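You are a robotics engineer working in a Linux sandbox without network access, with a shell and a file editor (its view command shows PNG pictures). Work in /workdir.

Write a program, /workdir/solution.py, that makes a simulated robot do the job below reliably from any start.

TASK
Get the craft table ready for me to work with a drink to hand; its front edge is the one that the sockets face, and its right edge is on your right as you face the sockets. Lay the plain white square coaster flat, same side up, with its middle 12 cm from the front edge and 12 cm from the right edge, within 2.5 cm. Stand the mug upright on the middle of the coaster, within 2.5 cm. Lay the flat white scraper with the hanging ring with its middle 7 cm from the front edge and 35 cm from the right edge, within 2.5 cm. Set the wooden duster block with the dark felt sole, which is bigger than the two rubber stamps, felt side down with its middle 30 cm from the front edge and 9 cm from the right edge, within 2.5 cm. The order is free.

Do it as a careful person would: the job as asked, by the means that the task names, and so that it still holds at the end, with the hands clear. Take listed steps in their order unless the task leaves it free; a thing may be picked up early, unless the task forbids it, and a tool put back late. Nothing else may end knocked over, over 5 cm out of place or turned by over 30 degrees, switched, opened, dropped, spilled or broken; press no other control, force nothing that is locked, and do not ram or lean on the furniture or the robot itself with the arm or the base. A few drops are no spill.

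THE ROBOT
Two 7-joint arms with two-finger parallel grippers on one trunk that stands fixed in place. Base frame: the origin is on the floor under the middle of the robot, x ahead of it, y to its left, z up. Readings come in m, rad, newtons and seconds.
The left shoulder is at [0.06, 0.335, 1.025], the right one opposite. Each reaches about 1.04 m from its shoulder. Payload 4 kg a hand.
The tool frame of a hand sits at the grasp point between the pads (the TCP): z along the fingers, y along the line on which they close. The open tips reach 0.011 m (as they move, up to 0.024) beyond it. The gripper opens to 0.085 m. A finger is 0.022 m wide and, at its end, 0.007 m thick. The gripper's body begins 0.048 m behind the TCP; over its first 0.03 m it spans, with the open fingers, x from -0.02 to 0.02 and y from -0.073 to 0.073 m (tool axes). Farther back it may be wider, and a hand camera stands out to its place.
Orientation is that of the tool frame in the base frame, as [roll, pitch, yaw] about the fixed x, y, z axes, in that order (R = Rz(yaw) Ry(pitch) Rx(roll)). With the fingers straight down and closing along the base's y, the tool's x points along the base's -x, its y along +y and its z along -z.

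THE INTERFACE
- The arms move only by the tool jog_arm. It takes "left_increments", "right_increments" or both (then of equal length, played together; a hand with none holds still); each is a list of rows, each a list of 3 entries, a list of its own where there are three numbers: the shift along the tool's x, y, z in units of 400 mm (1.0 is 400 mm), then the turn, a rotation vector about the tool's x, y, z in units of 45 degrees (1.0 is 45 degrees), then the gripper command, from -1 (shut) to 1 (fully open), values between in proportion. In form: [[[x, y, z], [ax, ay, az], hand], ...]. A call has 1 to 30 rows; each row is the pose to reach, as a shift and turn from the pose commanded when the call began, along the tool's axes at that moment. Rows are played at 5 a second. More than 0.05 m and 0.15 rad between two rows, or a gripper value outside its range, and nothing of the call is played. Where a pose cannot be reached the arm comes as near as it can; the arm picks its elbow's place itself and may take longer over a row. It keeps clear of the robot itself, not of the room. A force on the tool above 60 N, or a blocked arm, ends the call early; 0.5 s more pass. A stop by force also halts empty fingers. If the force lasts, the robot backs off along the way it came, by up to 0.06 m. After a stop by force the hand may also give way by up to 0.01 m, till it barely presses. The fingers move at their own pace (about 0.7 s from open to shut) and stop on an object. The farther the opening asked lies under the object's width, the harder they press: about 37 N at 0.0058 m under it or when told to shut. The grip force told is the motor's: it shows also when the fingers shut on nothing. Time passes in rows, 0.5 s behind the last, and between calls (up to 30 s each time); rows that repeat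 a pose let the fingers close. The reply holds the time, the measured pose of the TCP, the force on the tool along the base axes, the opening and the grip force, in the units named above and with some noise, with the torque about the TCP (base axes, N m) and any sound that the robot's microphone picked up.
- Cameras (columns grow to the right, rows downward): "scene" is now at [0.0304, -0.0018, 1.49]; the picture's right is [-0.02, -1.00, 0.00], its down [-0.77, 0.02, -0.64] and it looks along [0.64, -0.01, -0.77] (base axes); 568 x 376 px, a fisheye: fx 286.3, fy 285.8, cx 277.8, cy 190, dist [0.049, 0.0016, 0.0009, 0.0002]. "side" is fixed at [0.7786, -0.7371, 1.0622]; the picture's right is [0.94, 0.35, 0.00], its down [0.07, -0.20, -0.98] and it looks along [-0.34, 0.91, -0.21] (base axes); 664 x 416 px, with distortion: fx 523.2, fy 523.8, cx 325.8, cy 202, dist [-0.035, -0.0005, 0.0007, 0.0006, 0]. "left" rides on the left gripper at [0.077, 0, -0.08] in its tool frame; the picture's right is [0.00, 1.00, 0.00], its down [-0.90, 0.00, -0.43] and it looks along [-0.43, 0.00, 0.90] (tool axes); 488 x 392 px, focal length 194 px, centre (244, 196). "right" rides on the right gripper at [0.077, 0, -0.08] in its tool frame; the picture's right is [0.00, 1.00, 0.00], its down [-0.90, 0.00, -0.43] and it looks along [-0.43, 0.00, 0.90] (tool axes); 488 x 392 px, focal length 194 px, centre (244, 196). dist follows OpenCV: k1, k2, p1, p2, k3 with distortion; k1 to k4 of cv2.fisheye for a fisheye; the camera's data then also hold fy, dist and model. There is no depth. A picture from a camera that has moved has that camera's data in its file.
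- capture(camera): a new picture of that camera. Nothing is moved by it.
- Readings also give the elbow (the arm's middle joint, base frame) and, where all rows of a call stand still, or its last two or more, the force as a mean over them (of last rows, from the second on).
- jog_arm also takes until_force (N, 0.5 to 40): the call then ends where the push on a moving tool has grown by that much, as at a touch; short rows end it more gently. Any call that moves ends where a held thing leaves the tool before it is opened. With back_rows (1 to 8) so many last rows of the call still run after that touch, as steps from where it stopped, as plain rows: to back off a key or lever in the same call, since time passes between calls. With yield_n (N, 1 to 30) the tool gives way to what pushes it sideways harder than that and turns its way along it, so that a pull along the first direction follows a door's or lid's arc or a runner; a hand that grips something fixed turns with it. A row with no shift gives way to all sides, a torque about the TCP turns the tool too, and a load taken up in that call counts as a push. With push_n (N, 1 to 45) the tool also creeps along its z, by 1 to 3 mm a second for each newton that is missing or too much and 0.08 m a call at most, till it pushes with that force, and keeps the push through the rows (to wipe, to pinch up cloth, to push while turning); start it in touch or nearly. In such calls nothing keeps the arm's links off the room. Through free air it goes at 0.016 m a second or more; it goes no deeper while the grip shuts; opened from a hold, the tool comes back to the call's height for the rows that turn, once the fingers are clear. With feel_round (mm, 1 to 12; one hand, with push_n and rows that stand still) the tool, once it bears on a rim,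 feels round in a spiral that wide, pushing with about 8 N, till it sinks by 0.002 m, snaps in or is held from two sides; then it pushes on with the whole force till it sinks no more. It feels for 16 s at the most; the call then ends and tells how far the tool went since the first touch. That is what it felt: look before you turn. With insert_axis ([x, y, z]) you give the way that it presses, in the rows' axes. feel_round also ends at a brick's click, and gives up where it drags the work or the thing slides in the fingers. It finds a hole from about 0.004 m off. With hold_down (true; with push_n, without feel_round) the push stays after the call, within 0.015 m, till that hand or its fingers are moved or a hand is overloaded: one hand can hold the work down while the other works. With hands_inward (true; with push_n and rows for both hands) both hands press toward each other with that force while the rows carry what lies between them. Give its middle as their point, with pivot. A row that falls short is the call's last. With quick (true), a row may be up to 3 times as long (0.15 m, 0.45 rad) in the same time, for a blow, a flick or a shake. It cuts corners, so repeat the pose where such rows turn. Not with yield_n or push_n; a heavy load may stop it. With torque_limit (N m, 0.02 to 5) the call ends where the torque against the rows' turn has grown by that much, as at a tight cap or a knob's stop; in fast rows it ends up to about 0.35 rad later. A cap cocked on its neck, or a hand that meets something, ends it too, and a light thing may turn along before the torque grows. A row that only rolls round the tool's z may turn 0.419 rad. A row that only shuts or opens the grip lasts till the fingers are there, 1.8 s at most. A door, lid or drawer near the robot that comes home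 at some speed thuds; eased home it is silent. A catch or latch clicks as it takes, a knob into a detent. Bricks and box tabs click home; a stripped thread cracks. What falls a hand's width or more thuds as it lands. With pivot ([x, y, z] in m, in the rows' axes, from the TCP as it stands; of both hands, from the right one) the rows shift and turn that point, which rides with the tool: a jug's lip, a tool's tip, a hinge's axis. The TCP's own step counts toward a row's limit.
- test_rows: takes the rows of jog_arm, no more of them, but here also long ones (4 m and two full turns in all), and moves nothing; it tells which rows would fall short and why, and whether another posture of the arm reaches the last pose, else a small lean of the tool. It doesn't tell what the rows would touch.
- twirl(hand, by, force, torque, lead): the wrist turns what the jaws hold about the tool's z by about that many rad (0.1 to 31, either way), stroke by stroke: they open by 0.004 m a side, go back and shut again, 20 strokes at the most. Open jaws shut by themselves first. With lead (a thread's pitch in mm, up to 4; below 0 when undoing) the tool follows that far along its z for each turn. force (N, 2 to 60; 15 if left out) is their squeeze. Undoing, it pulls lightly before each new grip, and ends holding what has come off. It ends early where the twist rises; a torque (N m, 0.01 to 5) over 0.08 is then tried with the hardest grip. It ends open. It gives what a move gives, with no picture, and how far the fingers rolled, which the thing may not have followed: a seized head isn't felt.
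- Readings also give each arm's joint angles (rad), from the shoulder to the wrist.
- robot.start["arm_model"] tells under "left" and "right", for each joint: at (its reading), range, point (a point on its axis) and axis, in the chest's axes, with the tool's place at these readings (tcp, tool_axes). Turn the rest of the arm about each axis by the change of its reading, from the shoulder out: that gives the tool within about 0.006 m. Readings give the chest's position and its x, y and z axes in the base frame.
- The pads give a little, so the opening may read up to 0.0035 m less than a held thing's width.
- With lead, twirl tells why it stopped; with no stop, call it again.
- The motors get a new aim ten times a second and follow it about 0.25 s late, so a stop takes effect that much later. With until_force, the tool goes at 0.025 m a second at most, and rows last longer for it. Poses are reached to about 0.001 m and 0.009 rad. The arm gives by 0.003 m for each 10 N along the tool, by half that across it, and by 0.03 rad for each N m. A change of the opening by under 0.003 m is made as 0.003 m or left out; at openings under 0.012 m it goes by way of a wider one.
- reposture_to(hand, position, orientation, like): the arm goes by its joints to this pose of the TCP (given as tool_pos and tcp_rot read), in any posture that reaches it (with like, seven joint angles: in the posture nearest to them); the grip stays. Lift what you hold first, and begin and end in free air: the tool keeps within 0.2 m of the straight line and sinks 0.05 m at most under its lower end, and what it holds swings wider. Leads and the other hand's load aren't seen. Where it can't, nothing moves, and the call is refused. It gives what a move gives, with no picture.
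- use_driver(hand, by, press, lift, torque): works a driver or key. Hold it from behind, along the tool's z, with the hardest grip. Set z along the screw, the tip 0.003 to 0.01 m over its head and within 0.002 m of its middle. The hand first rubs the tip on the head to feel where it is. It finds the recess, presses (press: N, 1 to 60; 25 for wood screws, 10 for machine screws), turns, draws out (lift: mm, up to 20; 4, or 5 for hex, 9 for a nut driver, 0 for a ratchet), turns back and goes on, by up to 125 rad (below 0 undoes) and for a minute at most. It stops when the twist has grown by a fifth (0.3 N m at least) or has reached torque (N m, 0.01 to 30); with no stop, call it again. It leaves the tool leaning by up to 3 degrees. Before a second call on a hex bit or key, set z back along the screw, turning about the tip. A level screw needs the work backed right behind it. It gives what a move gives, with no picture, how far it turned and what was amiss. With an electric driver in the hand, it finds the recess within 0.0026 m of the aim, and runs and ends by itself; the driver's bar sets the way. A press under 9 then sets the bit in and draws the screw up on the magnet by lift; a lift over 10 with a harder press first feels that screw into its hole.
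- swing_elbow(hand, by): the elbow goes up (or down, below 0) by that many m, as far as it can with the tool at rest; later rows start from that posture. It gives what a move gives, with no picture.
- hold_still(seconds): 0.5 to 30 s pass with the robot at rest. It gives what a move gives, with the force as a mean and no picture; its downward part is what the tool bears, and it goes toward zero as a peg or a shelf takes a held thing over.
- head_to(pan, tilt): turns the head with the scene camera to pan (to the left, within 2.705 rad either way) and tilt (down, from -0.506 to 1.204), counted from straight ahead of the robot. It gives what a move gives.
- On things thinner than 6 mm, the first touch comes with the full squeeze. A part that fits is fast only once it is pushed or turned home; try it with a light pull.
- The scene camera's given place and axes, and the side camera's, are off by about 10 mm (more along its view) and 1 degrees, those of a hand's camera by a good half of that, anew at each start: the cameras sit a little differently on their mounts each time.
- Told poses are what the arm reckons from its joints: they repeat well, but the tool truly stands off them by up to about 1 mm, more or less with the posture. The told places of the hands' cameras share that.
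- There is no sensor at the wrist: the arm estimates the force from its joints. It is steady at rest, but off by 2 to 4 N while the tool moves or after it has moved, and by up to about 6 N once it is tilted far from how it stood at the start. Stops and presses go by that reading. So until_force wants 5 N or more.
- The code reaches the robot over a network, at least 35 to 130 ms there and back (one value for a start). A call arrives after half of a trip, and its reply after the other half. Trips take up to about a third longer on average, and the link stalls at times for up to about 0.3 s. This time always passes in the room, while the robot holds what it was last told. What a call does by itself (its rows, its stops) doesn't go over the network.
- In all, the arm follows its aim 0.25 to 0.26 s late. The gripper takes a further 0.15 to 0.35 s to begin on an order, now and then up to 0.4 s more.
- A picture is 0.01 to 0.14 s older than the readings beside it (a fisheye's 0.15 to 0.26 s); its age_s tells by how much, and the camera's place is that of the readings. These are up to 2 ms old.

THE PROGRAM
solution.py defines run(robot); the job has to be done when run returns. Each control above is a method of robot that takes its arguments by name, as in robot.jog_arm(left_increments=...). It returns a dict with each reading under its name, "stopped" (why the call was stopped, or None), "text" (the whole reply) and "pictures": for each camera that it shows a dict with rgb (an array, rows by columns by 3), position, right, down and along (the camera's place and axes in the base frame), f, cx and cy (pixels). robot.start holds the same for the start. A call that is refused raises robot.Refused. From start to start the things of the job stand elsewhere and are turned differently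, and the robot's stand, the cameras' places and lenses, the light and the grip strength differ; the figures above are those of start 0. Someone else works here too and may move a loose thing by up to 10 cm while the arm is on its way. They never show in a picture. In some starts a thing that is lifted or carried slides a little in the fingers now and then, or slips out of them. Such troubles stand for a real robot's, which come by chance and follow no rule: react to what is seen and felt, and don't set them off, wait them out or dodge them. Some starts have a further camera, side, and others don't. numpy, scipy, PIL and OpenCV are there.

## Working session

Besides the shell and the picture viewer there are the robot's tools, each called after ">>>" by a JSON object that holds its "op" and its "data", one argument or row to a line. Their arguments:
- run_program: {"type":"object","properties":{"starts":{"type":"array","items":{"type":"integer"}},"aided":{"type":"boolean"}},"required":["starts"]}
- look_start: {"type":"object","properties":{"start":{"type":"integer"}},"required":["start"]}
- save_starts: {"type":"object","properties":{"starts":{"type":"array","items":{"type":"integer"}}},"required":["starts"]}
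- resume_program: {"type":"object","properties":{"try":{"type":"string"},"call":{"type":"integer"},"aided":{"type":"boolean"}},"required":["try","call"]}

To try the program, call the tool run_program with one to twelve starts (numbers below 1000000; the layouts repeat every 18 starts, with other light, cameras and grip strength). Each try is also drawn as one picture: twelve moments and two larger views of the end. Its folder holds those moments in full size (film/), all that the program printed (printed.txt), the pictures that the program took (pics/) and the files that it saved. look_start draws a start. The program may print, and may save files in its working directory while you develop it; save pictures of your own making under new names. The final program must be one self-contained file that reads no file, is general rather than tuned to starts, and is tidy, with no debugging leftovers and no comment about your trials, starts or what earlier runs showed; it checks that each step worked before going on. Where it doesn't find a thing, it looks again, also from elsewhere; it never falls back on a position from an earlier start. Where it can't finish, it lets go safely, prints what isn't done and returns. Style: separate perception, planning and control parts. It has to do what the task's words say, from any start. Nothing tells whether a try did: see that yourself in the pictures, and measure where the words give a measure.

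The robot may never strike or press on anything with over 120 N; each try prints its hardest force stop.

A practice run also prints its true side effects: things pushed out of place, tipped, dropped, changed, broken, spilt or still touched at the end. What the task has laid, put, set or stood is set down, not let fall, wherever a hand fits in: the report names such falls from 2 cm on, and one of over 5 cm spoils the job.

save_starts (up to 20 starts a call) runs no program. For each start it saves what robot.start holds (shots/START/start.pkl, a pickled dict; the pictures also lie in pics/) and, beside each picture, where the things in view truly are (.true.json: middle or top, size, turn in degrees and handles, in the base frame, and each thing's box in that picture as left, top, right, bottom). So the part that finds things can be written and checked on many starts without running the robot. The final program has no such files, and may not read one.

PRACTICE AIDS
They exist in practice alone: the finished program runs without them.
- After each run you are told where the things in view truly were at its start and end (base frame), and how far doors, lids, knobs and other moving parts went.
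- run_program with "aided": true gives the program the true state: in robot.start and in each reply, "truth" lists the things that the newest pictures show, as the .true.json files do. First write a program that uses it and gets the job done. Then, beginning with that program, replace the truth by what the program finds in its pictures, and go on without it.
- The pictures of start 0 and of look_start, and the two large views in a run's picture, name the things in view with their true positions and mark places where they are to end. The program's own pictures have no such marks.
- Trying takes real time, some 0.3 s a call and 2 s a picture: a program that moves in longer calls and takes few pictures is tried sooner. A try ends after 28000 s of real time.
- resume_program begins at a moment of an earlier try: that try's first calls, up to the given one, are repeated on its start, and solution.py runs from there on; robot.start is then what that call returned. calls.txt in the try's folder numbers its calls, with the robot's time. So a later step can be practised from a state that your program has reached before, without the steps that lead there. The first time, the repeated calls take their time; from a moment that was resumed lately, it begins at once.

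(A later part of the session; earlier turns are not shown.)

```bash
cd /workdir; ls; ls runs; cat build.sh; wc -l parts/*; cat parts/0_head.py parts/1_perception.py
```

```text
build.sh
dev
parts
pics
runs
shots
solution.py
start0
002_start0
003_start0
004_start17
005_start18
005_start19
005_start20
005_start21
005_start22
005_start23
005_start24
005_start25
005_start26
006_start0
007_start37
007_start38
007_start39
007_start40
007_start41
007_start42
007_start43
007_start44
007_start53
#!/bin/sh
cd /workdir
cat parts/0_head.py parts/1_perception.py parts/2_planning.py parts/3_control.py parts/4_job.py > dev/prog.py
if [ "$1" = dev ]; then cat dev/prog.py dev/hook.py > solution.py; elif [ "$1" = clean ]; then cp dev/prog.py solution.py; fi
python3 -m py_compile dev/prog.py && wc -l dev/prog.py
  152 parts/0_head.py
  537 parts/1_perception.py
  317 parts/2_planning.py
  130 parts/3_control.py
  203 parts/4_job.py
 1339 total
"""Get the craft table ready: coaster, mug on the coaster, scraper and duster.

The robot stands at the table's front edge, facing the sockets.  All measuring is done with the two
hand cameras.  The duster and the scraper are picked up across their width and the mug by its wall.
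The coaster is wider than the gripper opens, so it is slid under the shut fingertips.

Parts: geometry, perception, planning, control, and the job that ties them together.
Lengths are in m, angles in rad, places in the robot's base frame.
"""
import contextlib
import copy
import functools
import itertools
import operator
from dataclasses import dataclass, replace

import cv2
import numpy as np
from scipy import ndimage
from scipy.optimize import least_squares
from scipy.sparse import coo_matrix
from scipy.sparse.csgraph import dijkstra
from scipy.spatial.transform import Rotation, Slerp

UP = np.array([0.0, 0.0, 1.0])
HANDS = ("left", "right")
FULL_OPENING = 0.085
FINGER_WIDTH = 0.022
PAD_LENGTH = 0.0375
PAD_THICKNESS = 0.0075


class Setback(Exception):
    """A step did not work out; the job looks again and tries anew."""


# ======================================================================================
# Geometry
# ======================================================================================

def direction(angle):
    return np.array([np.cos(angle), np.sin(angle)])


def turned(points, angle):
    """Plane points turned about the origin."""
    c, s = np.cos(angle), np.sin(angle)
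    return np.asarray(points, float) @ np.array([[c, s], [-s, c]])


def wrapped(angle):
    return (angle + np.pi) % (2 * np.pi) - np.pi


def at_height(xy, z):
    xy = np.asarray(xy, float)
    return np.concatenate([xy, np.broadcast_to(z, xy.shape[:-1])[..., None]], axis=-1)


def distance(a, b):
    return float(np.linalg.norm(np.subtract(a, b)))


def unit(vectors):
    return vectors / np.maximum(np.linalg.norm(vectors, axis=-1, keepdims=True), 1e-12)


def ramp(values, low, high):
    """0 at low and beyond, 1 at high and beyond."""
    return np.clip((values - low) / (high - low), 0.0, 1.0)


def corners(xs, ys, zs):
    return np.array(list(itertools.product(xs, ys, zs)), float)


def mileage(way):
    """The distance covered up to each point of a way."""
    return np.concatenate([[0.0], np.linalg.norm(np.diff(way, axis=0), axis=1).cumsum()])


def interpolate(points, marks, at):
    return np.column_stack([np.interp(at, marks, column) for column in np.transpose(points)])


@dataclass(frozen=True, eq=False)
class Pose:
    """Where a tool frame is; the columns of axes are its x, y and z."""
    position: np.ndarray
    axes: np.ndarray

    @property
    def height(self):
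        return self.position[2]

    def shifted(self, shift):
        return Pose(self.position + shift, self.axes)

    def at(self, height):
        return self.shifted((height - self.height) * UP)

    def place(self, points):
        return self.position + points @ self.axes.T

    def turn_to(self, other):
        """The rotation vector, in this frame's axes, that leads to the other's axes."""
        return Rotation.from_matrix(self.axes.T @ other.axes).as_rotvec()


def tool_axes(heading, lean):
    """Tool axes with level jaws and the camera on top, the fingers leaning towards the heading."""
    ahead = at_height(direction(heading), 0.0)
    z = ahead * np.sin(lean) - UP * np.cos(lean)
    x = ahead * np.cos(lean) + UP * np.sin(lean)
    return np.column_stack([x, np.cross(z, x), z])


def tip_reach(opening):
    """How far the fingertips stand out beyond the TCP; they swing forward as they shut."""
    return np.sqrt(0.057 ** 2 - (opening / 2 - 0.006) ** 2) - 0.0327


def lowest_corner(opening):
    """The point (tool frame) midway between the lowest corners of the leaning fingertips."""
    return np.array([-FINGER_WIDTH / 2, 0.0, tip_reach(opening)])


def hand_hulls(opening):
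    """Corner points (tool frame) of convex parts that cover what the camera sees of its own hand."""
    side, tip = opening / 2, tip_reach(opening)
    pad = np.vstack([corners((-0.011, 0.011), (side, side + PAD_THICKNESS), (tip, tip - PAD_LENGTH)),
                     corners((-0.008, 0.008), (side + 0.015,), (tip - 0.008, tip - PAD_LENGTH))])
    links = np.vstack([corners((-0.0135, 0.0135), (side, side + 0.016), (tip - 0.036,)),
                       corners((-0.0195, 0.0195), (side + 0.002, side + 0.031), (tip - 0.050,)),
                       corners((-0.0195, 0.0195), (0.008, 0.073), (-0.085,))])
    palm = corners((-0.01, 0.01), (-0.035, 0.035), (-0.048, -0.085))
    return [pad, pad * [1, -1, 1], links, links * [1, -1, 1], palm]




def hand_spheres(opening):
    """Centres (tool frame) and radii of spheres that stand for the fingers, the hand, its camera and the wrist."""
    side, tip = opening / 2, tip_reach(opening)
    finger = np.array([(0.0, side + 0.004, tip - 0.010, 0.011), (0.0, side + 0.007, tip - 0.030, 0.014),
                       (0.0, side + 0.014, tip - 0.052, 0.020), (0.0, 0.05, -0.07, 0.022)])
    body = np.array([(0.0, 0.0, -0.10, 0.045), (0.0, 0.0, -0.15, 0.047), (0.0, 0.0, -0.21, 0.052),
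                     (0.045, 0.0, -0.11, 0.03), (0.077, 0.0, -0.09, 0.03)])
    spheres = np.vstack([finger, finger * [1, -1, 1, 1], body])
    return spheres[:, :3], spheres[:, 3]


# ======================================================================================
# Perception
# ======================================================================================

def line_edge(start, end, spacing=0.004):
    """Points on a straight piece of an anticlockwise outline, each with its outward normal."""
    start, end = np.array(start, float), np.array(end, float)
    count = max(2, round(distance(start, end) / spacing))
    points = start + (np.arange(count)[:, None] + 0.5) / count * (end - start)
    return np.hstack([points, np.tile(turned(unit(end - start), -np.pi / 2), (count, 1))])


def arc_edge(centre, radius, start=0.0, end=2 * np.pi, hole=False, spacing=0.004):
    count = max(1, round(radius * (end - start) / spacing))
    radial = direction(start + (np.arange(count) + 0.5) / count * (end - start)).T
    return np.hstack([np.array(centre) + radius * radial, -radial if hole else radial])


def rounded_box_edge(length, width, radius):
    pieces = []
    for quarter in range(4):
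        a, b = (length / 2, width / 2) if quarter % 2 == 0 else (width / 2, length / 2)
        piece = np.vstack([line_edge((a, radius - b), (a, b - radius)),
                           arc_edge((a - radius, b - radius), radius, 0.0, np.pi / 2)])
        pieces.append(turned(piece.reshape(-1, 2), quarter * np.pi / 2).reshape(-1, 4))
    return np.vstack(pieces)


def patch(xs, ys, spacing=0.008):
    """Points that fill a rectangle."""
    ticks = [np.linspace(a, b, max(2, round((b - a) / spacing))) for a, b in (xs, ys)]
    return np.array(list(itertools.product(*ticks)))


@dataclass(frozen=True, eq=False)
class Kind:
    """What a thing looks like from above, in its own frame."""
    name: str
    size: tuple             # length, width and height of its body
    discs: tuple            # x and radius of discs that cover its footprint
    outline: np.ndarray     # rows of x, y and the outward normal
    levels: tuple           # height of the outline on the sides away from the camera and on those facing it
    inside: np.ndarray      # points that have its colour
    colour: str             # the colour layer that is high inside
    cue: str                # the colour layer that drops across the outline
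    contrast: float         # the drop per pixel that makes a fair edge
    period: float           # the turn after which it looks the same; 0 if round


COASTER = Kind(
    "coaster", size=(0.095, 0.095, 0.008), discs=((0.0, 0.062),),
    outline=rounded_box_edge(0.095, 0.095, 0.012), levels=(0.008, 0.008),
    inside=patch((-0.036, 0.036), (-0.036, 0.036)), colour="white", cue="light", contrast=0.02, period=np.pi / 2)
SCRAPER = Kind(
    "scraper", size=(0.117, 0.032, 0.008), discs=((-0.042, 0.016), (-0.012, 0.014), (0.018, 0.014), (0.047, 0.014)),
    outline=np.vstack([line_edge((-0.026, -0.0091), (0.058, -0.0091)),
                       line_edge((0.058, -0.0091), (0.058, 0.0091), 0.002),
                       line_edge((0.058, 0.0091), (-0.026, 0.0091)),
                       arc_edge((-0.0425, 0.0), 0.0137, 0.9, 2 * np.pi - 0.9),
                       arc_edge((-0.0425, 0.0), 0.0085, hole=True)]), levels=(0.007, 0.007),
    inside=patch((-0.024, 0.052), (-0.004, 0.004)), colour="white", cue="light", contrast=0.02, period=2 * np.pi)
DUSTER = Kind(
    "duster", size=(0.090, 0.055, 0.032), discs=((-0.02, 0.035), (0.02, 0.035)),
    outline=rounded_box_edge(0.0865, 0.0525, 0.006), levels=(0.027, 0.011),
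    inside=patch((-0.036, 0.036), (-0.019, 0.019)), colour="wood", cue="wood", contrast=0.06, period=np.pi)
MUG = Kind(
    "mug", size=(0.082, 0.082, 0.095), discs=((0.0, 0.041), (0.05, 0.01), (0.068, 0.01)),
    outline=arc_edge((0.0, 0.0), 0.0362), levels=(0.095, 0.095),
    inside=patch((-0.022, 0.022), (-0.022, 0.022)), colour="pink", cue="pink", contrast=0.06, period=0.0)
CORNER = Kind(
    "table corner", size=(0.0, 0.0, 0.0), discs=(),
    outline=np.vstack([line_edge((0.0, 0.35), (0.0, 0.0), 0.01), line_edge((0.0, 0.0), (0.3, 0.0), 0.01)]),
    levels=(0.0, 0.0), inside=patch((0.015, 0.2), (0.015, 0.08), 0.02),
    colour="white", cue="light", contrast=0.06, period=2 * np.pi)
HANDLE_LENGTH = 0.037
LEAST_SCORE = 0.6


@dataclass(frozen=True, eq=False)
class Thing:
    """A thing at a place; the mug's yaw is the way its handle points."""
    kind: Kind
    xy: np.ndarray
    yaw: float
    foot: float
    score: float = 0.0

    @property
    def top(self):
        return self.foot + self.kind.size[2]

    @property
    def base(self):
        return at_height(self.xy, self.foot)

    def place(self, points, z):
        return at_height(self.xy + turned(points, self.yaw), z)

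    def hull(self):
        """Points round the body at its foot and at its top."""
        length, width, _ = self.kind.size
        border = arc_edge((0.0, 0.0), width / 2) if self.kind is MUG else rounded_box_edge(length, width, 0.005)
        return np.vstack([self.place(border[:, :2], z) for z in (self.foot, self.top)])

    def gap(self, xy):
        """The level distance of places from its footprint."""
        return np.min([np.linalg.norm(xy - self.xy - x * direction(self.yaw), axis=-1) - radius
                       for x, radius in self.kind.discs], axis=0)


@dataclass(frozen=True, eq=False)
class Camera:
    position: np.ndarray
    axes: np.ndarray        # columns: the picture's right, its down, the line of sight
    focal: float
    centre: np.ndarray

    def project(self, points):
        local = (points - self.position) @ self.axes
        return self.centre + self.focal * local[..., :2] / np.maximum(local[..., 2:], 1e-3)

    def project_edge(self, points, tangents):
        """Pixels of outline points, and the outward normals there for an anticlockwise outline."""
        pixels = self.project(points)
        return pixels, turned(unit(self.project(points + 1e-4 * tangents) - pixels), np.pi / 2)

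    def corrected(self, error):
        """This camera shifted by error[:3] and turned by error[3:], along its own axes."""
        return replace(self, position=self.position + self.axes @ error[:3],
                       axes=self.axes @ Rotation.from_rotvec(error[3:]).as_matrix())


@dataclass(frozen=True, eq=False)
class Shot:
    """A hand camera's picture as it was told, with the state of that hand."""
    hand: str
    rgb: np.ndarray
    camera: Camera
    tool: Pose
    opening: float


def sample(layer, pixels, outside=0.0):
    return ndimage.map_coordinates(layer, [pixels[..., 1], pixels[..., 0]], order=1, cval=outside)


def colour_layers(rgb):
    """Brightness and likeness to each colour, judged against the white of the table."""
    smooth = cv2.GaussianBlur(rgb.astype(np.float32), (0, 0), 0.8) + 4.0
    darkest = smooth.min(axis=2)
    white = np.median(smooth[darkest > 0.8 * np.percentile(darkest, 95)], axis=0)
    red, green, blue = np.log(smooth / white).transpose(2, 0, 1)
    light = (red + green + blue) / 3
    tint = np.maximum.reduce([red, green, blue]) - np.minimum.reduce([red, green, blue])
    return {
        "light": light,
        "white": ramp(light, -0.5, -0.3) * ramp(tint, 0.2, 0.1),
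        "wood": ramp(green - blue, 0.06, 0.28) * ramp(red - green, 0.0, 0.1) * ramp(light, -1.5, -1.1),
        "pink": ramp(red - green, 0.1, 0.6) * ramp(blue - green, -0.02, 0.08),
        "felt": ramp(light, -0.35, -0.7) * ramp(red - blue, 0.45, 0.25),
        "clutter": np.maximum(ramp(red - blue, 0.3, 0.45), ramp(red, -0.45, -0.65)),
    }


class View:
    """A picture ready for measuring: true camera, colour layers, and where the hand is not in the way."""

    def __init__(self, shot, mount_error):
        self.camera = shot.camera.corrected(mount_error)
        self.layers = colour_layers(shot.rgb)
        self.clear = np.ones(shot.rgb.shape[:2], np.float32)
        for hull in hand_hulls(shot.opening):
            self._mask(shot.tool.place(hull), 7)

    def _mask(self, hull, seam):
        border = cv2.convexHull(np.clip(self.camera.project(hull), -5000, 5000).round().astype(np.int32))
        cv2.fillConvexPoly(self.clear, border, 0.0)
        cv2.polylines(self.clear, [border], True, 0.0, seam)

    def past(self, things, seam=3):
        """This view without the parts that these things hide."""
        view = copy.copy(self)
        view.clear = self.clear.copy()
        for thing in things:
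            view._mask(thing.hull(), seam)
        return view

    def read(self, layer, points):
        return sample(self.layers[layer], self.camera.project(points))

    def sees(self, points):
        return sample(self.clear, self.camera.project(points))


def snap_to_edges(layer, pixels, normals, span):
    """Offset along each normal to the steepest drop of the layer within the span, and that drop."""
    offsets = np.arange(-span - 1.0, span + 1.1, 0.5)
    profile = sample(layer, pixels[:, None] + offsets[:, None] * normals[:, None], np.nan)
< truncated lines 393-446 >
... * margin + 1, 3), np.float32)
        rim, core = (tuple(np.round(turned(points, yaw) / cell + margin).astype(int).T)
                     for points in (kind.outline[:, :2], kind.inside))
        np.add.at(template[..., :2], rim, -turned(kind.outline[:, 2:], yaw) / len(kind.outline))
        np.add.at(template[..., 2], core, 1.0 / len(kind.inside))
        scores.append(cv2.matchTemplate(evidence, template, cv2.TM_CCORR))
    best, best_yaw = np.max(scores, axis=0), np.argmax(scores, axis=0)
    peaks = np.argwhere((best == ndimage.maximum_filter(best, 9)) & (best > 0.15))
    peaks = sorted(map(tuple, peaks), key=lambda peak: -best[peak])[:count]
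    return [Thing(kind, grid[i + margin, j + margin, :2], yaws[best_yaw[i, j]], foot) for i, j in peaks]


def refine(views, guess, height_spread=1e-5, least_seen=0.45, spans=(4.0, 2.0, 1.0)):
    """The guess fitted to the pictures, scored from 0 to 1 by its edges and its colour."""
    kind = guess.kind

    def posed(parameters):
        return Thing(kind, parameters[:2], parameters[2], parameters[3])

    def model(parameters):
        thing, outlines = posed(parameters), []
        normals = turned(kind.outline[:, 2:], thing.yaw)
        for view in views:
            points = thing.place(kind.outline[:, :2], thing.foot + kind.levels[0])
            facing = ((view.camera.position - points)[:, :2] * normals).sum(axis=1) > 0
            points[facing, 2] = thing.foot + kind.levels[1]
            outlines.append(view.camera.project_edge(points, at_height(turned(normals, np.pi / 2), 0.0)))
        return outlines

    scale = max(view.camera.focal / distance(view.camera.position, at_height(guess.xy, guess.top)) for view in views)
    play = (0.0012 if len(views) == 1 else 0.0025) * scale
    parameters, strength, seen = fit_edges(
        model, [view.layers[kind.cue] for view in views], [view.clear for view in views],
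        np.array([*guess.xy, guess.yaw, guess.foot]),
        np.array([0.02, 0.02, 0.3 if kind.period else 1e-5, height_spread]), kind.contrast,
        spans, max(0.5, round(2 * play) / 2))
    thing = posed(parameters)
    strength, seen = strength.reshape(len(views), -1), seen.reshape(len(views), -1)
    edges = (strength * seen).sum() / max(seen.sum(), 1.0) * min(1.0, seen.max(axis=0).mean() / least_seen)
    inside = thing.place(kind.inside, thing.top)
    clear = np.array([view.sees(inside) for view in views])
    colour = np.array([view.read(kind.colour, inside) for view in views])
    return replace(thing, score=edges * ((colour * clear).sum() + 1.0) / (clear.sum() + 1.0))


def felt_score(views, duster):
    """How much of a dark sole shows under the sides that are seen at a slant; 1 if there are none."""
    edge = rounded_box_edge(*DUSTER.size[:2], 0.004)
    normals = turned(edge[:, 2:], duster.yaw)
    dark, seen = 3.0, 3.0
    for view in views:
        strips = [duster.place(edge[:, :2], duster.foot + height) for height in np.arange(-0.006, 0.0091, 0.003)]
        towards = view.camera.position - strips[2]
        weight = ((towards[:, :2] * normals).sum(axis=1) > 0.3 * towards[:, 2]) * view.sees(strips[2])
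        dark += (weight * np.max([view.read("felt", strip) for strip in strips], axis=0)).sum()
        seen += weight.sum()
    return float(ramp(dark / seen, 0.1, 0.4))


def handle_direction(views, mug, expected=None):
    """The way the handle points: a bright ridge that stands out from the wall."""
    angles = np.radians(np.arange(0, 360, 3))
    bars = np.array([[[turned((radius, side), angle) for radius in np.arange(0.048, 0.067, 0.003)]
                      for angle in angles] for side in (-0.0075, 0.0, 0.0075)])
    points = at_height(mug.xy + bars, mug.foot + 0.077)
    score = np.zeros(len(angles))
    for view in views:
        left, middle, right = view.read("light", points)
        ridge = np.clip(np.minimum(middle - left, middle - right) / 0.05, -0.5, 1.0)
        steepness = unit(view.camera.position - at_height(mug.xy, mug.top))[2]
        score += steepness ** 4 * (ridge * view.sees(points).min(axis=0) * view.read("white", points[1])).mean(axis=1)
    if expected is not None:
        score += 0.35 * np.exp(-(wrapped(angles - expected) / 0.4) ** 2)
    return wrapped(angles[ndimage.gaussian_filter1d(score, 1.0, mode="wrap").argmax()])


def find(views, kind, foot, centre, extent, hint=None, allowed=lambda thing: True):
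    """The best match for a kind within the extent around the centre, or None if there is no fair one."""
    yaws = np.arange(0.0, kind.period, np.radians(5)) if kind.period else [0.0]
    guesses = candidates(views, kind, foot, centre, extent, yaws) + ([hint] if hint else [])
    found = [refine(views, guess) for guess in guesses]
    if kind is DUSTER:
        found = [replace(thing, score=thing.score * felt_score(views, thing)) for thing in found]
    found = [thing for thing in found if thing.score > LEAST_SCORE and allowed(thing)]
    return max(found, key=lambda thing: thing.score, default=None)


@dataclass(frozen=True, eq=False)
class Table:
    """The table top, by its front right corner."""
    corner: np.ndarray
    yaw: float
    height: float

    def spot(self, measures):
        """The place that lies so far from the front edge and from the right edge."""
        return self.corner + turned(measures, self.yaw)

    def measures(self, xy):
        return turned(xy - self.corner, -self.yaw)


def spot_table(view, height):
    """A first rough table from one picture, or None."""
    guesses = candidates([view], CORNER, height, view.camera.position[:2], (0.35, 0.5),
                         np.radians(np.arange(-30, 31, 3)), cell=0.005, count=2)
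    found = [refine([view], guess, spans=(8.0, 4.0, 2.0, 1.0)) for guess in guesses]
    best = max(found, key=lambda thing: thing.score, default=None)
    return Table(best.xy, best.yaw, height) if best and best.score > 0.6 else None


class Fingers:
    """The open fingers as a hand camera's pictures show them against the table."""

    def __init__(self, shots):
        if not shots:
            raise Setback("a hand has had no view of the table")
        shot = shots[0]
        side, tip = shot.opening / 2, tip_reach(shot.opening)
        border = np.array([(0.0079, side + 0.006, tip), (0.0079, side + 0.0007, tip), (-0.0116, side + 0.0007, tip),
                           (-0.011, side + 0.0004, tip - 0.038), (-0.011, side + 0.004, tip - 0.038)])
        points, tangents = [], []
        for finger in (border[::-1], border * [1, -1, 1]):
            for start, end in itertools.pairwise(finger):
                count = round(distance(start, end) / 0.002) + 2
                points.append(start + np.linspace(0.25, 0.75, count)[:, None] * (end - start))
                tangents.append(np.tile(unit(start - end), (count, 1)))
        self.camera = shot.camera
        self.points, self.tangents = shot.tool.place(np.vstack(points)), np.vstack(tangents) @ shot.tool.axes.T
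        self.shade = -np.exp(np.max([colour_layers(each.rgb)["light"] for each in shots], axis=0))
        self.clear = np.ones_like(self.shade)

    def outline(self, mount_error):
        return self.camera.corrected(mount_error).project_edge(self.points, self.tangents)

    def mount_error(self):
        """How far the camera sits off its told place, going by the fingers alone."""
        _, normals = self.outline(np.zeros(6))
        ticks = np.arange(-0.016, 0.0161, 0.001)
        shifts = corners(ticks, ticks, 2 * ticks)
        pixels = self.camera.project(self.points - (shifts @ self.camera.axes.T)[:, None])
        step = np.minimum(sample(self.shade, pixels - 2 * normals) - sample(self.shade, pixels + 2 * normals), 0.4)
        start = np.concatenate([shifts[step.mean(axis=1).argmax()], np.zeros(3)])
        error, strength, _ = fit_edges(lambda error: [self.outline(error)], [self.shade], [self.clear], start,
                                       np.repeat([0.02, 0.003], 3), 0.05, (3.0, 2.0, 1.0))
        if strength.mean() < 0.7:
            raise Setback("a hand camera does not show its fingers clearly")
        return error


def calibrate(shots, rough):
    """The table, and for each hand how far its camera sits off its told place.

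    Both are fitted together to the outline of the fingers and to the table's edges in shots from above.
    """
    fingers = [Fingers([shot for shot in shots if shot.hand == hand]) for hand in HANDS]
    mounts = {hand: each.mount_error() for hand, each in zip(HANDS, fingers)}
    views = [View(shot, mounts[shot.hand]) for shot in shots]
    corner = refine(views, Thing(CORNER, rough.corner, rough.yaw, rough.height),
                    height_spread=0.05, spans=(16.0, 8.0, 4.0, 2.0, 1.0))
    if corner.score < 0.5:
        raise Setback("the table's edges are not clear")
    edges = np.vstack([line_edge((0.0, 1.1), (0.0, 0.0), 0.01), line_edge((0.0, 0.0), (0.45, 0.0), 0.01)])

    def unpack(parameters):
        return Table(parameters[:2], *parameters[2:4]), dict(zip(HANDS, parameters[4:].reshape(2, 6)))

    def model(parameters):
        table, errors = unpack(parameters)
        points = at_height(table.spot(edges[:, :2]), table.height)
        tangents = at_height(turned(edges[:, 2:], table.yaw + np.pi / 2), 0.0)
        return [shot.camera.corrected(errors[shot.hand]).project_edge(points, tangents) for shot in shots] \
            + [each.outline(errors[hand]) for hand, each in zip(HANDS, fingers)]

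    parameters, _, _ = fit_edges(
        model, [view.layers["light"] for view in views] + [each.shade for each in fingers],
        [each.clear for each in views + fingers],
        np.concatenate([corner.xy, [corner.yaw, corner.foot], *mounts.values()]),
        np.concatenate([[0.02, 0.02, 0.1, 0.02], np.tile(np.repeat([0.01, 0.006], 3), 2)]), 0.06, (6.0, 3.0, 1.5, 1.0))
    return unpack(parameters)


class Clutter:
    """All else on the table: the coloured or dark space that no picture shows to be empty."""
    CELL = 0.005
    SLICES = ((0.002, 0.014), (0.014, 0.024), (0.024, 0.04))    # from and to, over the table
    DEPTH = 0.44            # what stands farther from the front edge is not seen and counts as a wall

    def __init__(self, views, table, things):
        self.table = table
        measures = self.CELL * np.moveaxis(np.indices((130, 280)), 0, -1)
        views = [view.past(things, seam=9) for view in views]
        filled = measures.min(axis=-1) > 0.02
        self.slices = []
        for level, top in self.SLICES:
            points = at_height(table.spot(measures), table.height + level)
            seen = np.array([view.sees(points) > 0.99 for view in views])
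            coloured = np.array([view.read("clutter", points) > 0.5 for view in views])
            filled &= (seen & coloured).any(axis=0) & ~(seen & ~coloured).any(axis=0)
            filled = ndimage.binary_opening(filled, np.ones((2, 2)))
            if filled.any():
                away = ndimage.distance_transform_edt(~filled) - ndimage.distance_transform_edt(filled)
                self.slices.append((away * self.CELL - 0.008, table.height + top))

    def obstacles(self, xy):
        """For each slice, the level distance of the places from it, and its top."""
        measures = np.moveaxis(self.table.measures(xy), -1, 0)
        return [(ndimage.map_coordinates(away, measures / self.CELL, order=1, mode="nearest"), top)
                for away, top in self.slices] + [(self.DEPTH - measures[0], np.inf)]

    def covers(self, xy):
        return any(gap[0] < -0.008 for gap, _ in self.obstacles(np.array([xy])))


@dataclass(frozen=True, eq=False)
class Scene:
    """What is known of the table and all on it."""
    table: Table
    clutter: Clutter
    things: dict
    slack: float = 0.0      # by how much the generous outlines of the obstacles are drawn in

    def having(self, *things):
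        """This scene with these things at rest where they were seen."""
        scene = replace(self, things={**self.things, **{thing.kind: thing for thing in things}})
        return replace(scene, things={kind: scene.resting(thing) for kind, thing in scene.things.items()})

    def others(self, kind):
        return [thing for thing in self.things.values() if thing.kind is not kind]

    def obstacles(self, xy, but):
        """For everything but one kind, the level distance of the places from it, and its top."""
        found = self.clutter.obstacles(xy) + [(thing.gap(xy), thing.top) for thing in self.others(but)]
        return [(gap + self.slack, top) for gap, top in found]

    def resting(self, thing):
        """The thing with its foot on what lies under it."""
        coaster = self.things.get(COASTER)
        on_coaster = thing.kind is MUG and coaster and distance(thing.xy, coaster.xy) < 0.045
        return replace(thing, foot=coaster.top if on_coaster else self.table.height)


def unhidden(views, kind, things):
    """The views without what the things that are taller than this kind hide."""
    return [view.past([thing for thing in things if thing.kind.size[2] > kind.size[2]]) for view in views]


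def recognise(views, table, known):
    """The things of the job that the views show; each is first sought where it was last seen."""
    found = []
    for kind in (MUG, DUSTER, COASTER, SCRAPER):
        clear, last = unhidden(views, kind, found), known.get(kind)
        thing = last and find(clear, kind, last.foot, last.xy, (0.13, 0.13), hint=last)
        thing = thing or find(clear, kind, table.height, table.spot((0.24, 0.6)), (0.24, 0.6))
        if thing:
            found.append(replace(thing, yaw=handle_direction(views, thing)) if kind is MUG else thing)
    return found


def track(view, scene, kind):
    """A thing as one close view shows it, at or near the place where it is expected, or None."""
    last = scene.things[kind]
    thing = find(unhidden([view], kind, scene.others(kind)), kind, last.foot, last.xy, (0.13, 0.13), hint=last,
                 allowed=lambda match: not scene.clutter.covers(match.xy))
    if thing is None:
        return None
    if kind is MUG:
        return replace(thing, yaw=handle_direction([view], thing, expected=last.yaw))
    return replace(thing, yaw=thing.yaw - kind.period * np.round((thing.yaw - last.yaw) / kind.period))


def still_there(view, scene, kind):
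    """Whether a view from close by, with much of the thing hidden, bears out its place."""
    last = scene.things[kind]
    thing = refine(unhidden([view], kind, scene.others(kind)), last, least_seen=0.25)
    return thing.score > 0.45 and distance(thing.xy, last.xy) < 0.006


def sag(view, expected):
    """How far a held mug hangs off the place where it should be."""
    mug = refine([view], expected, height_spread=0.02, spans=(16.0, 8.0, 4.0, 2.0, 1.0))
    if mug.score < LEAST_SCORE:
        raise Setback("the mug is not seen in the hand")
    return mug.base - expected.base
```

```bash
cd /workdir; sed -n 235,300p parts/1_perception.py; cat parts/2_planning.py
```

```text
    """The likeliest poses of a kind within the extent around the centre, by template matching."""
    margin = int(np.hypot(*kind.outline[:, :2].T).max() / cell) + 2
    ticks = [np.arange(-int(half / cell) - margin, int(half / cell) + margin + 1) * cell for half in extent]
    grid = at_height(np.stack(np.meshgrid(*ticks, indexing="ij"), axis=-1) + centre, foot + kind.levels[0])
    slopes, colour, seen = 0.0, 0.0, 0.0
    for view in views:
        clear = view.sees(grid)
        slope = np.stack(np.gradient(ndimage.gaussian_filter(view.read(kind.cue, grid), 0.7)), axis=-1)
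        slope /= np.hypot(np.linalg.norm(slope, axis=-1, keepdims=True), kind.contrast)
        clear = ndimage.minimum_filter(clear, 5)
        slopes = slopes + slope * clear[..., None]
        colour = colour + (view.read(kind.colour, grid) - 1.0) * clear
        seen = seen + clear
    evidence = (np.dstack([slopes, colour]) / np.maximum(seen, 1.0)[..., None]).astype(np.float32)

    scores = []
    for yaw in yaws:
        template = np.zeros((2 * margin + 1, 2 * margin + 1, 3), np.float32)
        rim, core = (tuple(np.round(turned(points, yaw) / cell + margin).astype(int).T)
                     for points in (kind.outline[:, :2], kind.inside))
        np.add.at(template[..., :2], rim, -turned(kind.outline[:, 2:], yaw) / len(kind.outline))
        np.add.at(template[..., 2], core, 1.0 / len(kind.inside))
        scores.append(cv2.matchTemplate(evidence, template, cv2.TM_CCORR))
    best, best_yaw = np.max(scores, axis=0), np.argmax(scores, axis=0)
    peaks = np.argwhere((best == ndimage.maximum_filter(best, 9)) & (best > 0.15))
    peaks = sorted(map(tuple, peaks), key=lambda peak: -best[peak])[:count]
    return [Thing(kind, grid[i + margin, j + margin, :2], yaws[best_yaw[i, j]], foot) for i, j in peaks]


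def refine(views, guess, height_spread=1e-5, least_seen=0.45, spans=(4.0, 2.0, 1.0)):
    """The guess fitted to the pictures, scored from 0 to 1 by its edges and its colour."""
    kind = guess.kind

    def posed(parameters):
        return Thing(kind, parameters[:2], parameters[2], parameters[3])

    def model(parameters):
        thing, outlines = posed(parameters), []
        normals = turned(kind.outline[:, 2:], thing.yaw)
        for view in views:
            points = thing.place(kind.outline[:, :2], thing.foot + kind.levels[0])
            facing = ((view.camera.position - points)[:, :2] * normals).sum(axis=1) > 0
            points[facing, 2] = thing.foot + kind.levels[1]
            outlines.append(view.camera.project_edge(points, at_height(turned(normals, np.pi / 2), 0.0)))
        return outlines

    scale = max(view.camera.focal / distance(view.camera.position, at_height(guess.xy, guess.top)) for view in views)
    play = (0.0012 if len(views) == 1 else 0.0025) * scale
    parameters, strength, seen = fit_edges(
        model, [view.layers[kind.cue] for view in views], [view.clear for view in views],
        np.array([*guess.xy, guess.yaw, guess.foot]),
        np.array([0.02, 0.02, 0.3 if kind.period else 1e-5, height_spread]), kind.contrast,
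        spans, max(0.5, round(2 * play) / 2))
    thing = posed(parameters)
    strength, seen = strength.reshape(len(views), -1), seen.reshape(len(views), -1)
    edges = (strength * seen).sum() / max(seen.sum(), 1.0) * min(1.0, seen.max(axis=0).mean() / least_seen)
    inside = thing.place(kind.inside, thing.top)
    clear = np.array([view.sees(inside) for view in views])
    colour = np.array([view.read(kind.colour, inside) for view in views])
    return replace(thing, score=edges * ((colour * clear).sum() + 1.0) / (clear.sum() + 1.0))


def felt_score(views, duster):
    """How much of a dark sole shows under the sides that are seen at a slant; 1 if there are none."""
    edge = rounded_box_edge(*DUSTER.size[:2], 0.004)
    normals = turned(edge[:, 2:], duster.yaw)
# ======================================================================================
# Planning
# ======================================================================================

GOALS = {DUSTER: (0.30, 0.09), COASTER: (0.12, 0.12), SCRAPER: (0.07, 0.35)}    # from the front and right edge
JOB = (DUSTER, COASTER, SCRAPER, MUG)
SHOULDERS = {"left": np.array([0.06, 0.335, 1.025]), "right": np.array([0.06, -0.335, 1.025])}
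WRIST = np.array([0.0, 0.0, -0.31])             # in the tool frame
STRETCH = (0.27, 0.715)                         # least and greatest distance of the wrist from the shoulder
CAMERA = np.array([0.077, 0.0, -0.08])          # in the tool frame
CAMERA_LEAN = np.radians(25.5)                  # the lean at which the camera looks straight down
TRAVEL_HEIGHT = 0.18                            # of the empty hand over the table
CARRY_HEIGHT = 0.016                            # of a load over what lies under it
GRID = 0.01 * np.moveaxis(np.indices((46, 121)), 0, -1)


@dataclass(frozen=True)
class Hold:
    """How the fingers take a kind of thing."""
    opening: float          # as they come down on it
    width: float            # once they have it
    tip_height: float       # of their lowest corner over its foot
    leans: tuple            # in degrees, the best first
    stride: float = 1.0     # how far it is taken in one go
    margin: float = 0.015   # how far it keeps off other things on its way


HOLDS = {
    DUSTER: Hold(opening=FULL_OPENING, width=0.054, tip_height=0.011, leans=(28, 34, 40, 45, 50)),
    SCRAPER: Hold(opening=0.045, width=0.020, tip_height=0.0015, leans=(25, 15, 32, 39, 45)),
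    MUG: Hold(opening=0.035, width=0.009, tip_height=0.066, leans=(32, 22, 40)),
    COASTER: Hold(opening=0.0, width=0.0, tip_height=0.008, leans=(25, 15, 33, 41), stride=0.4, margin=0.03),
}


@dataclass(frozen=True, eq=False)
class Grip:
    """A hand's pose on a thing, in that thing's frame."""
    hand: str
    heading: float
    lean: float
    aside: float            # how far left of the thing's middle the fingers meet

    def pose(self, thing):
        hold, heading = HOLDS[thing.kind], thing.yaw + self.heading
        axes = tool_axes(heading, self.lean)
        tip = at_height(thing.xy + turned((0.0, self.aside), heading), thing.foot + hold.tip_height)
        return Pose(tip - axes @ lowest_corner(hold.width), axes)

    def ready(self, thing):
        """The fingertips just above the thing."""
        return self.pose(thing).shifted((thing.kind.size[2] - HOLDS[thing.kind].tip_height + 0.016) * UP)

    def hover(self, thing, table):
        """Drawn back along the fingers to the height for travel."""
        ready = self.ready(thing)
        return ready.shifted(ready.axes[:, 2] * (ready.height - table.height - TRAVEL_HEIGHT) / np.cos(self.lean))


@dataclass(frozen=True, eq=False)
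class Move:
    """A thing taken from its place along a path to another."""
    grip: Grip
    start: Thing
    path: list
    end: Thing

    def starting_from(self, thing):
        """This move for the thing as it was seen from close by, a little off the planned start."""
        shift, turn = thing.xy - self.start.xy, wrapped(thing.yaw - self.start.yaw)
        path = [replace(each, xy=each.xy + share * shift, yaw=each.yaw + turn)
                for each, share in zip(self.path, np.linspace(1.0, 0.0, len(self.path)))]
        return Move(self.grip, thing, path, replace(self.end, yaw=path[-1].yaw))

    def stretches(self, points):
        """The path in pieces of so many points at most: first the lift, and last a full piece."""
        ends = sorted({0, 1, *range(len(self.path), 1, -points)})
        return [self.path[begin:end] for begin, end in itertools.pairwise(ends)]

    def poses(self, table):
        """The hand's poses from its arrival to its leaving."""
        grip, start, end = self.grip, self.start, self.end
        path = self.path[::max(2, len(self.path) // 12)]
        return [grip.hover(start, table), grip.ready(start), *map(grip.pose, [start, *path, end]),
                grip.ready(end), grip.hover(end, table)]


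def goal(scene, kind):
    """Where a thing's middle belongs.  The mug's handle counts a little towards its middle."""
    if kind is MUG:
        return scene.things[COASTER].xy - 0.007 * direction(scene.things[MUG].yaw)
    return scene.table.spot(GOALS[kind])


def in_place(scene, kind):
    thing = scene.things.get(kind)
    if thing is None:
        return False
    if kind is MUG:
        middles = (thing.xy, thing.xy + HANDLE_LENGTH / 2 * direction(thing.yaw))
        return in_place(scene, COASTER) and all(distance(xy, scene.things[COASTER].xy) < 0.02 for xy in middles)
    return distance(thing.xy, goal(scene, kind)) < 0.015


def undone(scene):
    return [kind for kind in JOB if scene is None or not in_place(scene, kind)]


def strain(hand, poses):
    """How awkward the poses are for an arm; infinite if it cannot reach them."""
    wrists = np.array([pose.place(WRIST) for pose in poses])
    spans = wrists - SHOULDERS[hand]
    stretch = np.linalg.norm(spans, axis=1)
    ahead = np.array([pose.axes[:2, 0] for pose in poses])
    twist = np.abs(wrapped(np.arctan2(*ahead.T[::-1]) - np.arctan2(spans[:, 1], spans[:, 0]))).max()
    if stretch.min() < STRETCH[0] or stretch.max() > STRETCH[1] or twist > 1.3:
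        return np.inf
    across = max(0.0, (-wrists[:, 1] * np.sign(SHOULDERS[hand][1])).max())
    return (max(0.0, stretch.max() - 0.62) / 0.07) ** 2 + (max(0.0, 0.36 - stretch.min()) / 0.07) ** 2 \
        + (twist / 0.7) ** 2 + (across / 0.12) ** 2


def crowding(scene, kind, poses):
    """How near the hand comes to all but the thing that it takes; infinite if it may touch."""
    centres, radii = hand_spheres(HOLDS[kind].opening)
    points = np.array([pose.place(centres) for pose in poses])
    least = min(((np.hypot(np.maximum(gap, 0.0), np.maximum(points[..., 2] - top, 0.0)) - radii).min()
                 for gap, top in scene.obstacles(points[..., :2], but=kind)), default=np.inf)
    return np.inf if least < 0.004 else (max(0.0, 0.035 - least) / 0.015) ** 2


def room(scene, kind, xy, yaw):
    """For each obstacle, its level distance from a thing at these places and yaws, and its top."""
    discs = np.array(kind.discs)
    centres = xy[..., None, :] + discs[:, :1] * direction(np.asarray(yaw)).T[..., None, :]
    return [((gap - discs[:, 1]).min(axis=-1), top) for gap, top in scene.obstacles(centres, but=kind)]


def is_flat(scene, top):
    return top < scene.table.height + 0.02


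@functools.cache
def grid_links():
    """The pairs of neighbouring cells of GRID, and their distances."""
    cells = np.indices(GRID.shape[:2]).reshape(2, -1).T
    links = []
    for step in ((0, 1), (1, 0), (1, 1), (1, -1), (1, 2), (1, -2), (2, 1), (2, -1)):
        inside = ((cells + step >= 0) & (cells + step < GRID.shape[:2])).all(axis=1)
        first = np.flatnonzero(inside)
        links.append((first, first + step[0] * GRID.shape[1] + step[1], np.full(len(first), 0.01 * np.hypot(*step))))
    return [np.concatenate(column) for column in zip(*links)]


def route(scene, thing, target):
    """A short way to the target that keeps off other things and the table's edges, and its cost."""
    spots = scene.table.spot(GRID.reshape(-1, 2))
    toll = 1.0 + 25 * ramp(GRID.min(axis=-1).ravel(), 0.08, 0.01) ** 2
    for gap, top in room(scene, thing.kind, spots, thing.yaw):
        passable = thing.kind is not COASTER and is_flat(scene, top)
        toll += 0.3 * ramp(gap, 0.02, 0.0) if passable else 25 * ramp(gap, 0.05, -0.02) ** 2
    first, second, lengths = grid_links()
    graph = coo_matrix((lengths * (toll[first] + toll[second]) / 2, (first, second)), (len(spots), len(spots)))
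    start, end = (np.linalg.norm(spots - xy, axis=1).argmin() for xy in (thing.xy, target))
    costs, onward = dijkstra(graph, directed=False, indices=end, return_predecessors=True)
    cells = [start]
    while cells[-1] != end:
        cells.append(onward[cells[-1]])
    way = np.vstack([thing.xy, spots[cells[1:-1]], target])
    for _ in range(8):
        way[1:-1] = (way[:-2] + 2 * way[1:-1] + way[2:]) / 4
    return way, costs[start]


def path_along(scene, start, way, turn):
    """The poses of a thing on a way and at its end; None if it would come too near something."""
    kind = start.kind
    yaws = start.yaw + np.linspace(0.0, turn, len(way))
    end = scene.resting(replace(start, xy=way[-1], yaw=yaws[-1]))
    obstacles = room(scene, kind, way, yaws)
    feet = np.full(len(way), scene.table.height)
    if kind is not COASTER:
        for gap, top in obstacles:
            if is_flat(scene, top):
                feet[gap < 0.006] = np.maximum(feet[gap < 0.006], top)
        feet = ndimage.maximum_filter1d(feet, 3) + CARRY_HEIGHT
    gaps = np.min([np.where(feet < top, gap, np.inf) for gap, top in obstacles] + [feet * np.inf], axis=0)
    if gaps.min() < min(HOLDS[kind].margin, gaps[0] - 0.002, gaps[-1] - 0.002):
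        return None
    if any(gap[-1] < 0.004 and top > end.foot + 0.001 for gap, top in obstacles):
        return None
    return [Thing(kind, *pose) for pose in zip(way, yaws, feet)], end


def grips(thing):
    """The ways to take a thing: boxes across their width, the mug by its wall, the coaster under the tips."""
    if thing.kind in (DUSTER, SCRAPER):
        choices = [(0.0, 0.0), (np.pi, 0.0)]
    else:
        headings = np.radians(np.arange(-60, 61, 15)) - thing.yaw
        choices = list(itertools.product(headings, (-0.0368, 0.0368) if thing.kind is MUG else (0.0,)))
    if thing.kind is MUG:
        choices = [(heading, aside) for heading, aside in choices if turned((0.0, aside), heading)[0] < 0.0]
    return [Grip(hand, heading, np.radians(lean), aside)
            for hand in HANDS for heading, aside in choices for lean in HOLDS[thing.kind].leans]


def leg_moves(scene, start, way):
    """The moves that take a thing along a way, the best first."""
    kind, ranked = start.kind, []
    best_lean = np.radians(HOLDS[kind].leans[0])
    within_reach = [grip for grip in grips(start) if np.isfinite(strain(grip.hand, [grip.pose(start)]))]
    for turn in (0.0,) if kind in (DUSTER, SCRAPER) else (0.0, -0.4, 0.4):
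        path = path_along(scene, start, way, turn)
        for grip in within_reach if path else ():
            move = Move(grip, start, *path)
            poses = move.poses(scene.table)
            cost = strain(grip.hand, poses) + ((grip.lean - best_lean) / 0.2) ** 2 + (turn / 0.5) ** 2
            if np.isfinite(cost):
                ranked.append((cost + crowding(scene, kind, poses), move))
    return [move for cost, move in sorted(ranked, key=operator.itemgetter(0)) if np.isfinite(cost)]


def moves_to(scene, kind, target):
    """The moves for the first leg of a thing's way to the target, if all of that way can be done."""
    thing = scene.things[kind]
    way, _ = route(scene, thing, target)
    marks = mileage(way)
    fewest = int(marks[-1] / HOLDS[kind].stride) + 1
    for count in (fewest, fewest + 1):
        legs = [interpolate(way, marks, np.linspace(begin, end, int((end - begin) / 0.02) + 2))
                for begin, end in itertools.pairwise(np.linspace(0.0, marks[-1], count + 1))]
        if all(leg_moves(scene, scene.resting(replace(thing, xy=leg[0])), leg) for leg in legs[1:]):
            if moves := leg_moves(scene, thing, legs[0]):
                return moves
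    return []


def parking_places(scene, thing):
    """Places close to the clutter where a thing is out of the way and covers no goal."""
    measures = GRID[:, ::3].reshape(-1, 2)
    spots = scene.table.spot(measures)
    finished = replace(scene, things={kind: replace(other, xy=goal(scene, kind))
                                      for kind, other in scene.things.items() if kind in GOALS})
    gaps = [gap for each in (scene, finished) for gap, _ in room(each, thing.kind, spots, thing.yaw)]
    least = np.min(gaps + [measures.min(axis=1) - 0.06, 0.3 - measures[:, 0]], axis=0)
    return [replace(thing, xy=xy, foot=scene.table.height) for xy in spots[(least > 0.008) & (least < 0.02)]]


def direct_moves(scene, kind):
    return moves_to(scene, kind, goal(scene, kind))


def clearing_moves(scene, kind, most_things=1):
    """The moves that begin to put other things aside so that this one gets to its goal."""
    thing, target = scene.things[kind], goal(scene, kind)
    choices = []
    for other in scene.others(kind):
        if other.kind is COASTER and kind is MUG:
            continue
        later, ranked = scene.table.spot(GOALS.get(other.kind, GOALS[COASTER])), []
        for parked in parking_places(scene, other):
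            detour = 1.5 * distance(other.xy, parked.xy) + distance(parked.xy, later) - distance(other.xy, later)
            if detour < 0.5 and distance(other.xy, parked.xy) > 0.025:
                ranked.append((route(scene.having(parked), thing, target)[1] + detour, parked))
        choices += sorted(ranked, key=operator.itemgetter(0))[:20 // most_things ** 2:2]
    for _, parked in sorted(choices, key=operator.itemgetter(0)):
        after = scene.having(parked)
        if direct_moves(after, kind) or (most_things > 1 and clearing_moves(after, kind, most_things - 1)):
            if moves := moves_to(scene, parked.kind, parked.xy):
                return moves
    return []


def next_moves(scene):
    """The choices for the next step: straight to a goal if that is open, else clearing a way, else a tight one."""
    due = [kind for kind in undone(scene) if kind in scene.things and (kind is not MUG or in_place(scene, COASTER))]
    first = [kind for kind in due if kind is not SCRAPER or COASTER not in due]    # its goal is in the coaster's way
    tight = replace(scene, slack=0.012)
    tries = [(direct_moves, scene, first), (clearing_moves, scene, first[::-1]),
             (direct_moves, tight, first), (clearing_moves, tight, first[::-1]),
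             (functools.partial(clearing_moves, most_things=2), scene, first[::-1]), (direct_moves, tight, due)]
    for planner, assumed, kinds in tries:
        for kind in kinds:
            if moves := planner(assumed, kind):
                return moves
    return []


def viewpoint(table, measures):
    """A hand and its pose for a view from above these measures, or None if they are out of reach."""
    xy, height = table.spot(measures), table.height + TRAVEL_HEIGHT + 0.02
    for hand in HANDS[::-1] if measures[1] < 0.5 else HANDS:
        for lean in CAMERA_LEAN + np.radians((0, 5, -5, 10, -10, 15, 20)):
            axes = tool_axes(table.yaw, lean)
            pose = Pose(at_height(xy - (axes @ CAMERA)[:2], height), axes)
            if np.isfinite(strain(hand, [pose])):
                return hand, pose
    return None


def overview_stations(attempt):
    """Measures from which to see the whole front of the table; they differ from attempt to attempt."""
    return np.array([(0.10, 0.06), (0.22, 0.30), (0.22, 0.60), (0.10, 0.88)]) \
        + 0.05 * np.array([np.sin(2.0 * attempt), np.sin(1.3 * attempt)])


def close_stations(table, things):
    """Measures from which to see the things, and under the mug, from both sides."""
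    stations = []
    for thing, aside in itertools.product(things, (-0.11, 0.11)):
        station = np.maximum(table.measures(thing.xy) + (-0.09, aside), (0.03, -0.05))
        if all(distance(station, other) > 0.13 for other in stations):
            stations.append(station)
    return stations
```

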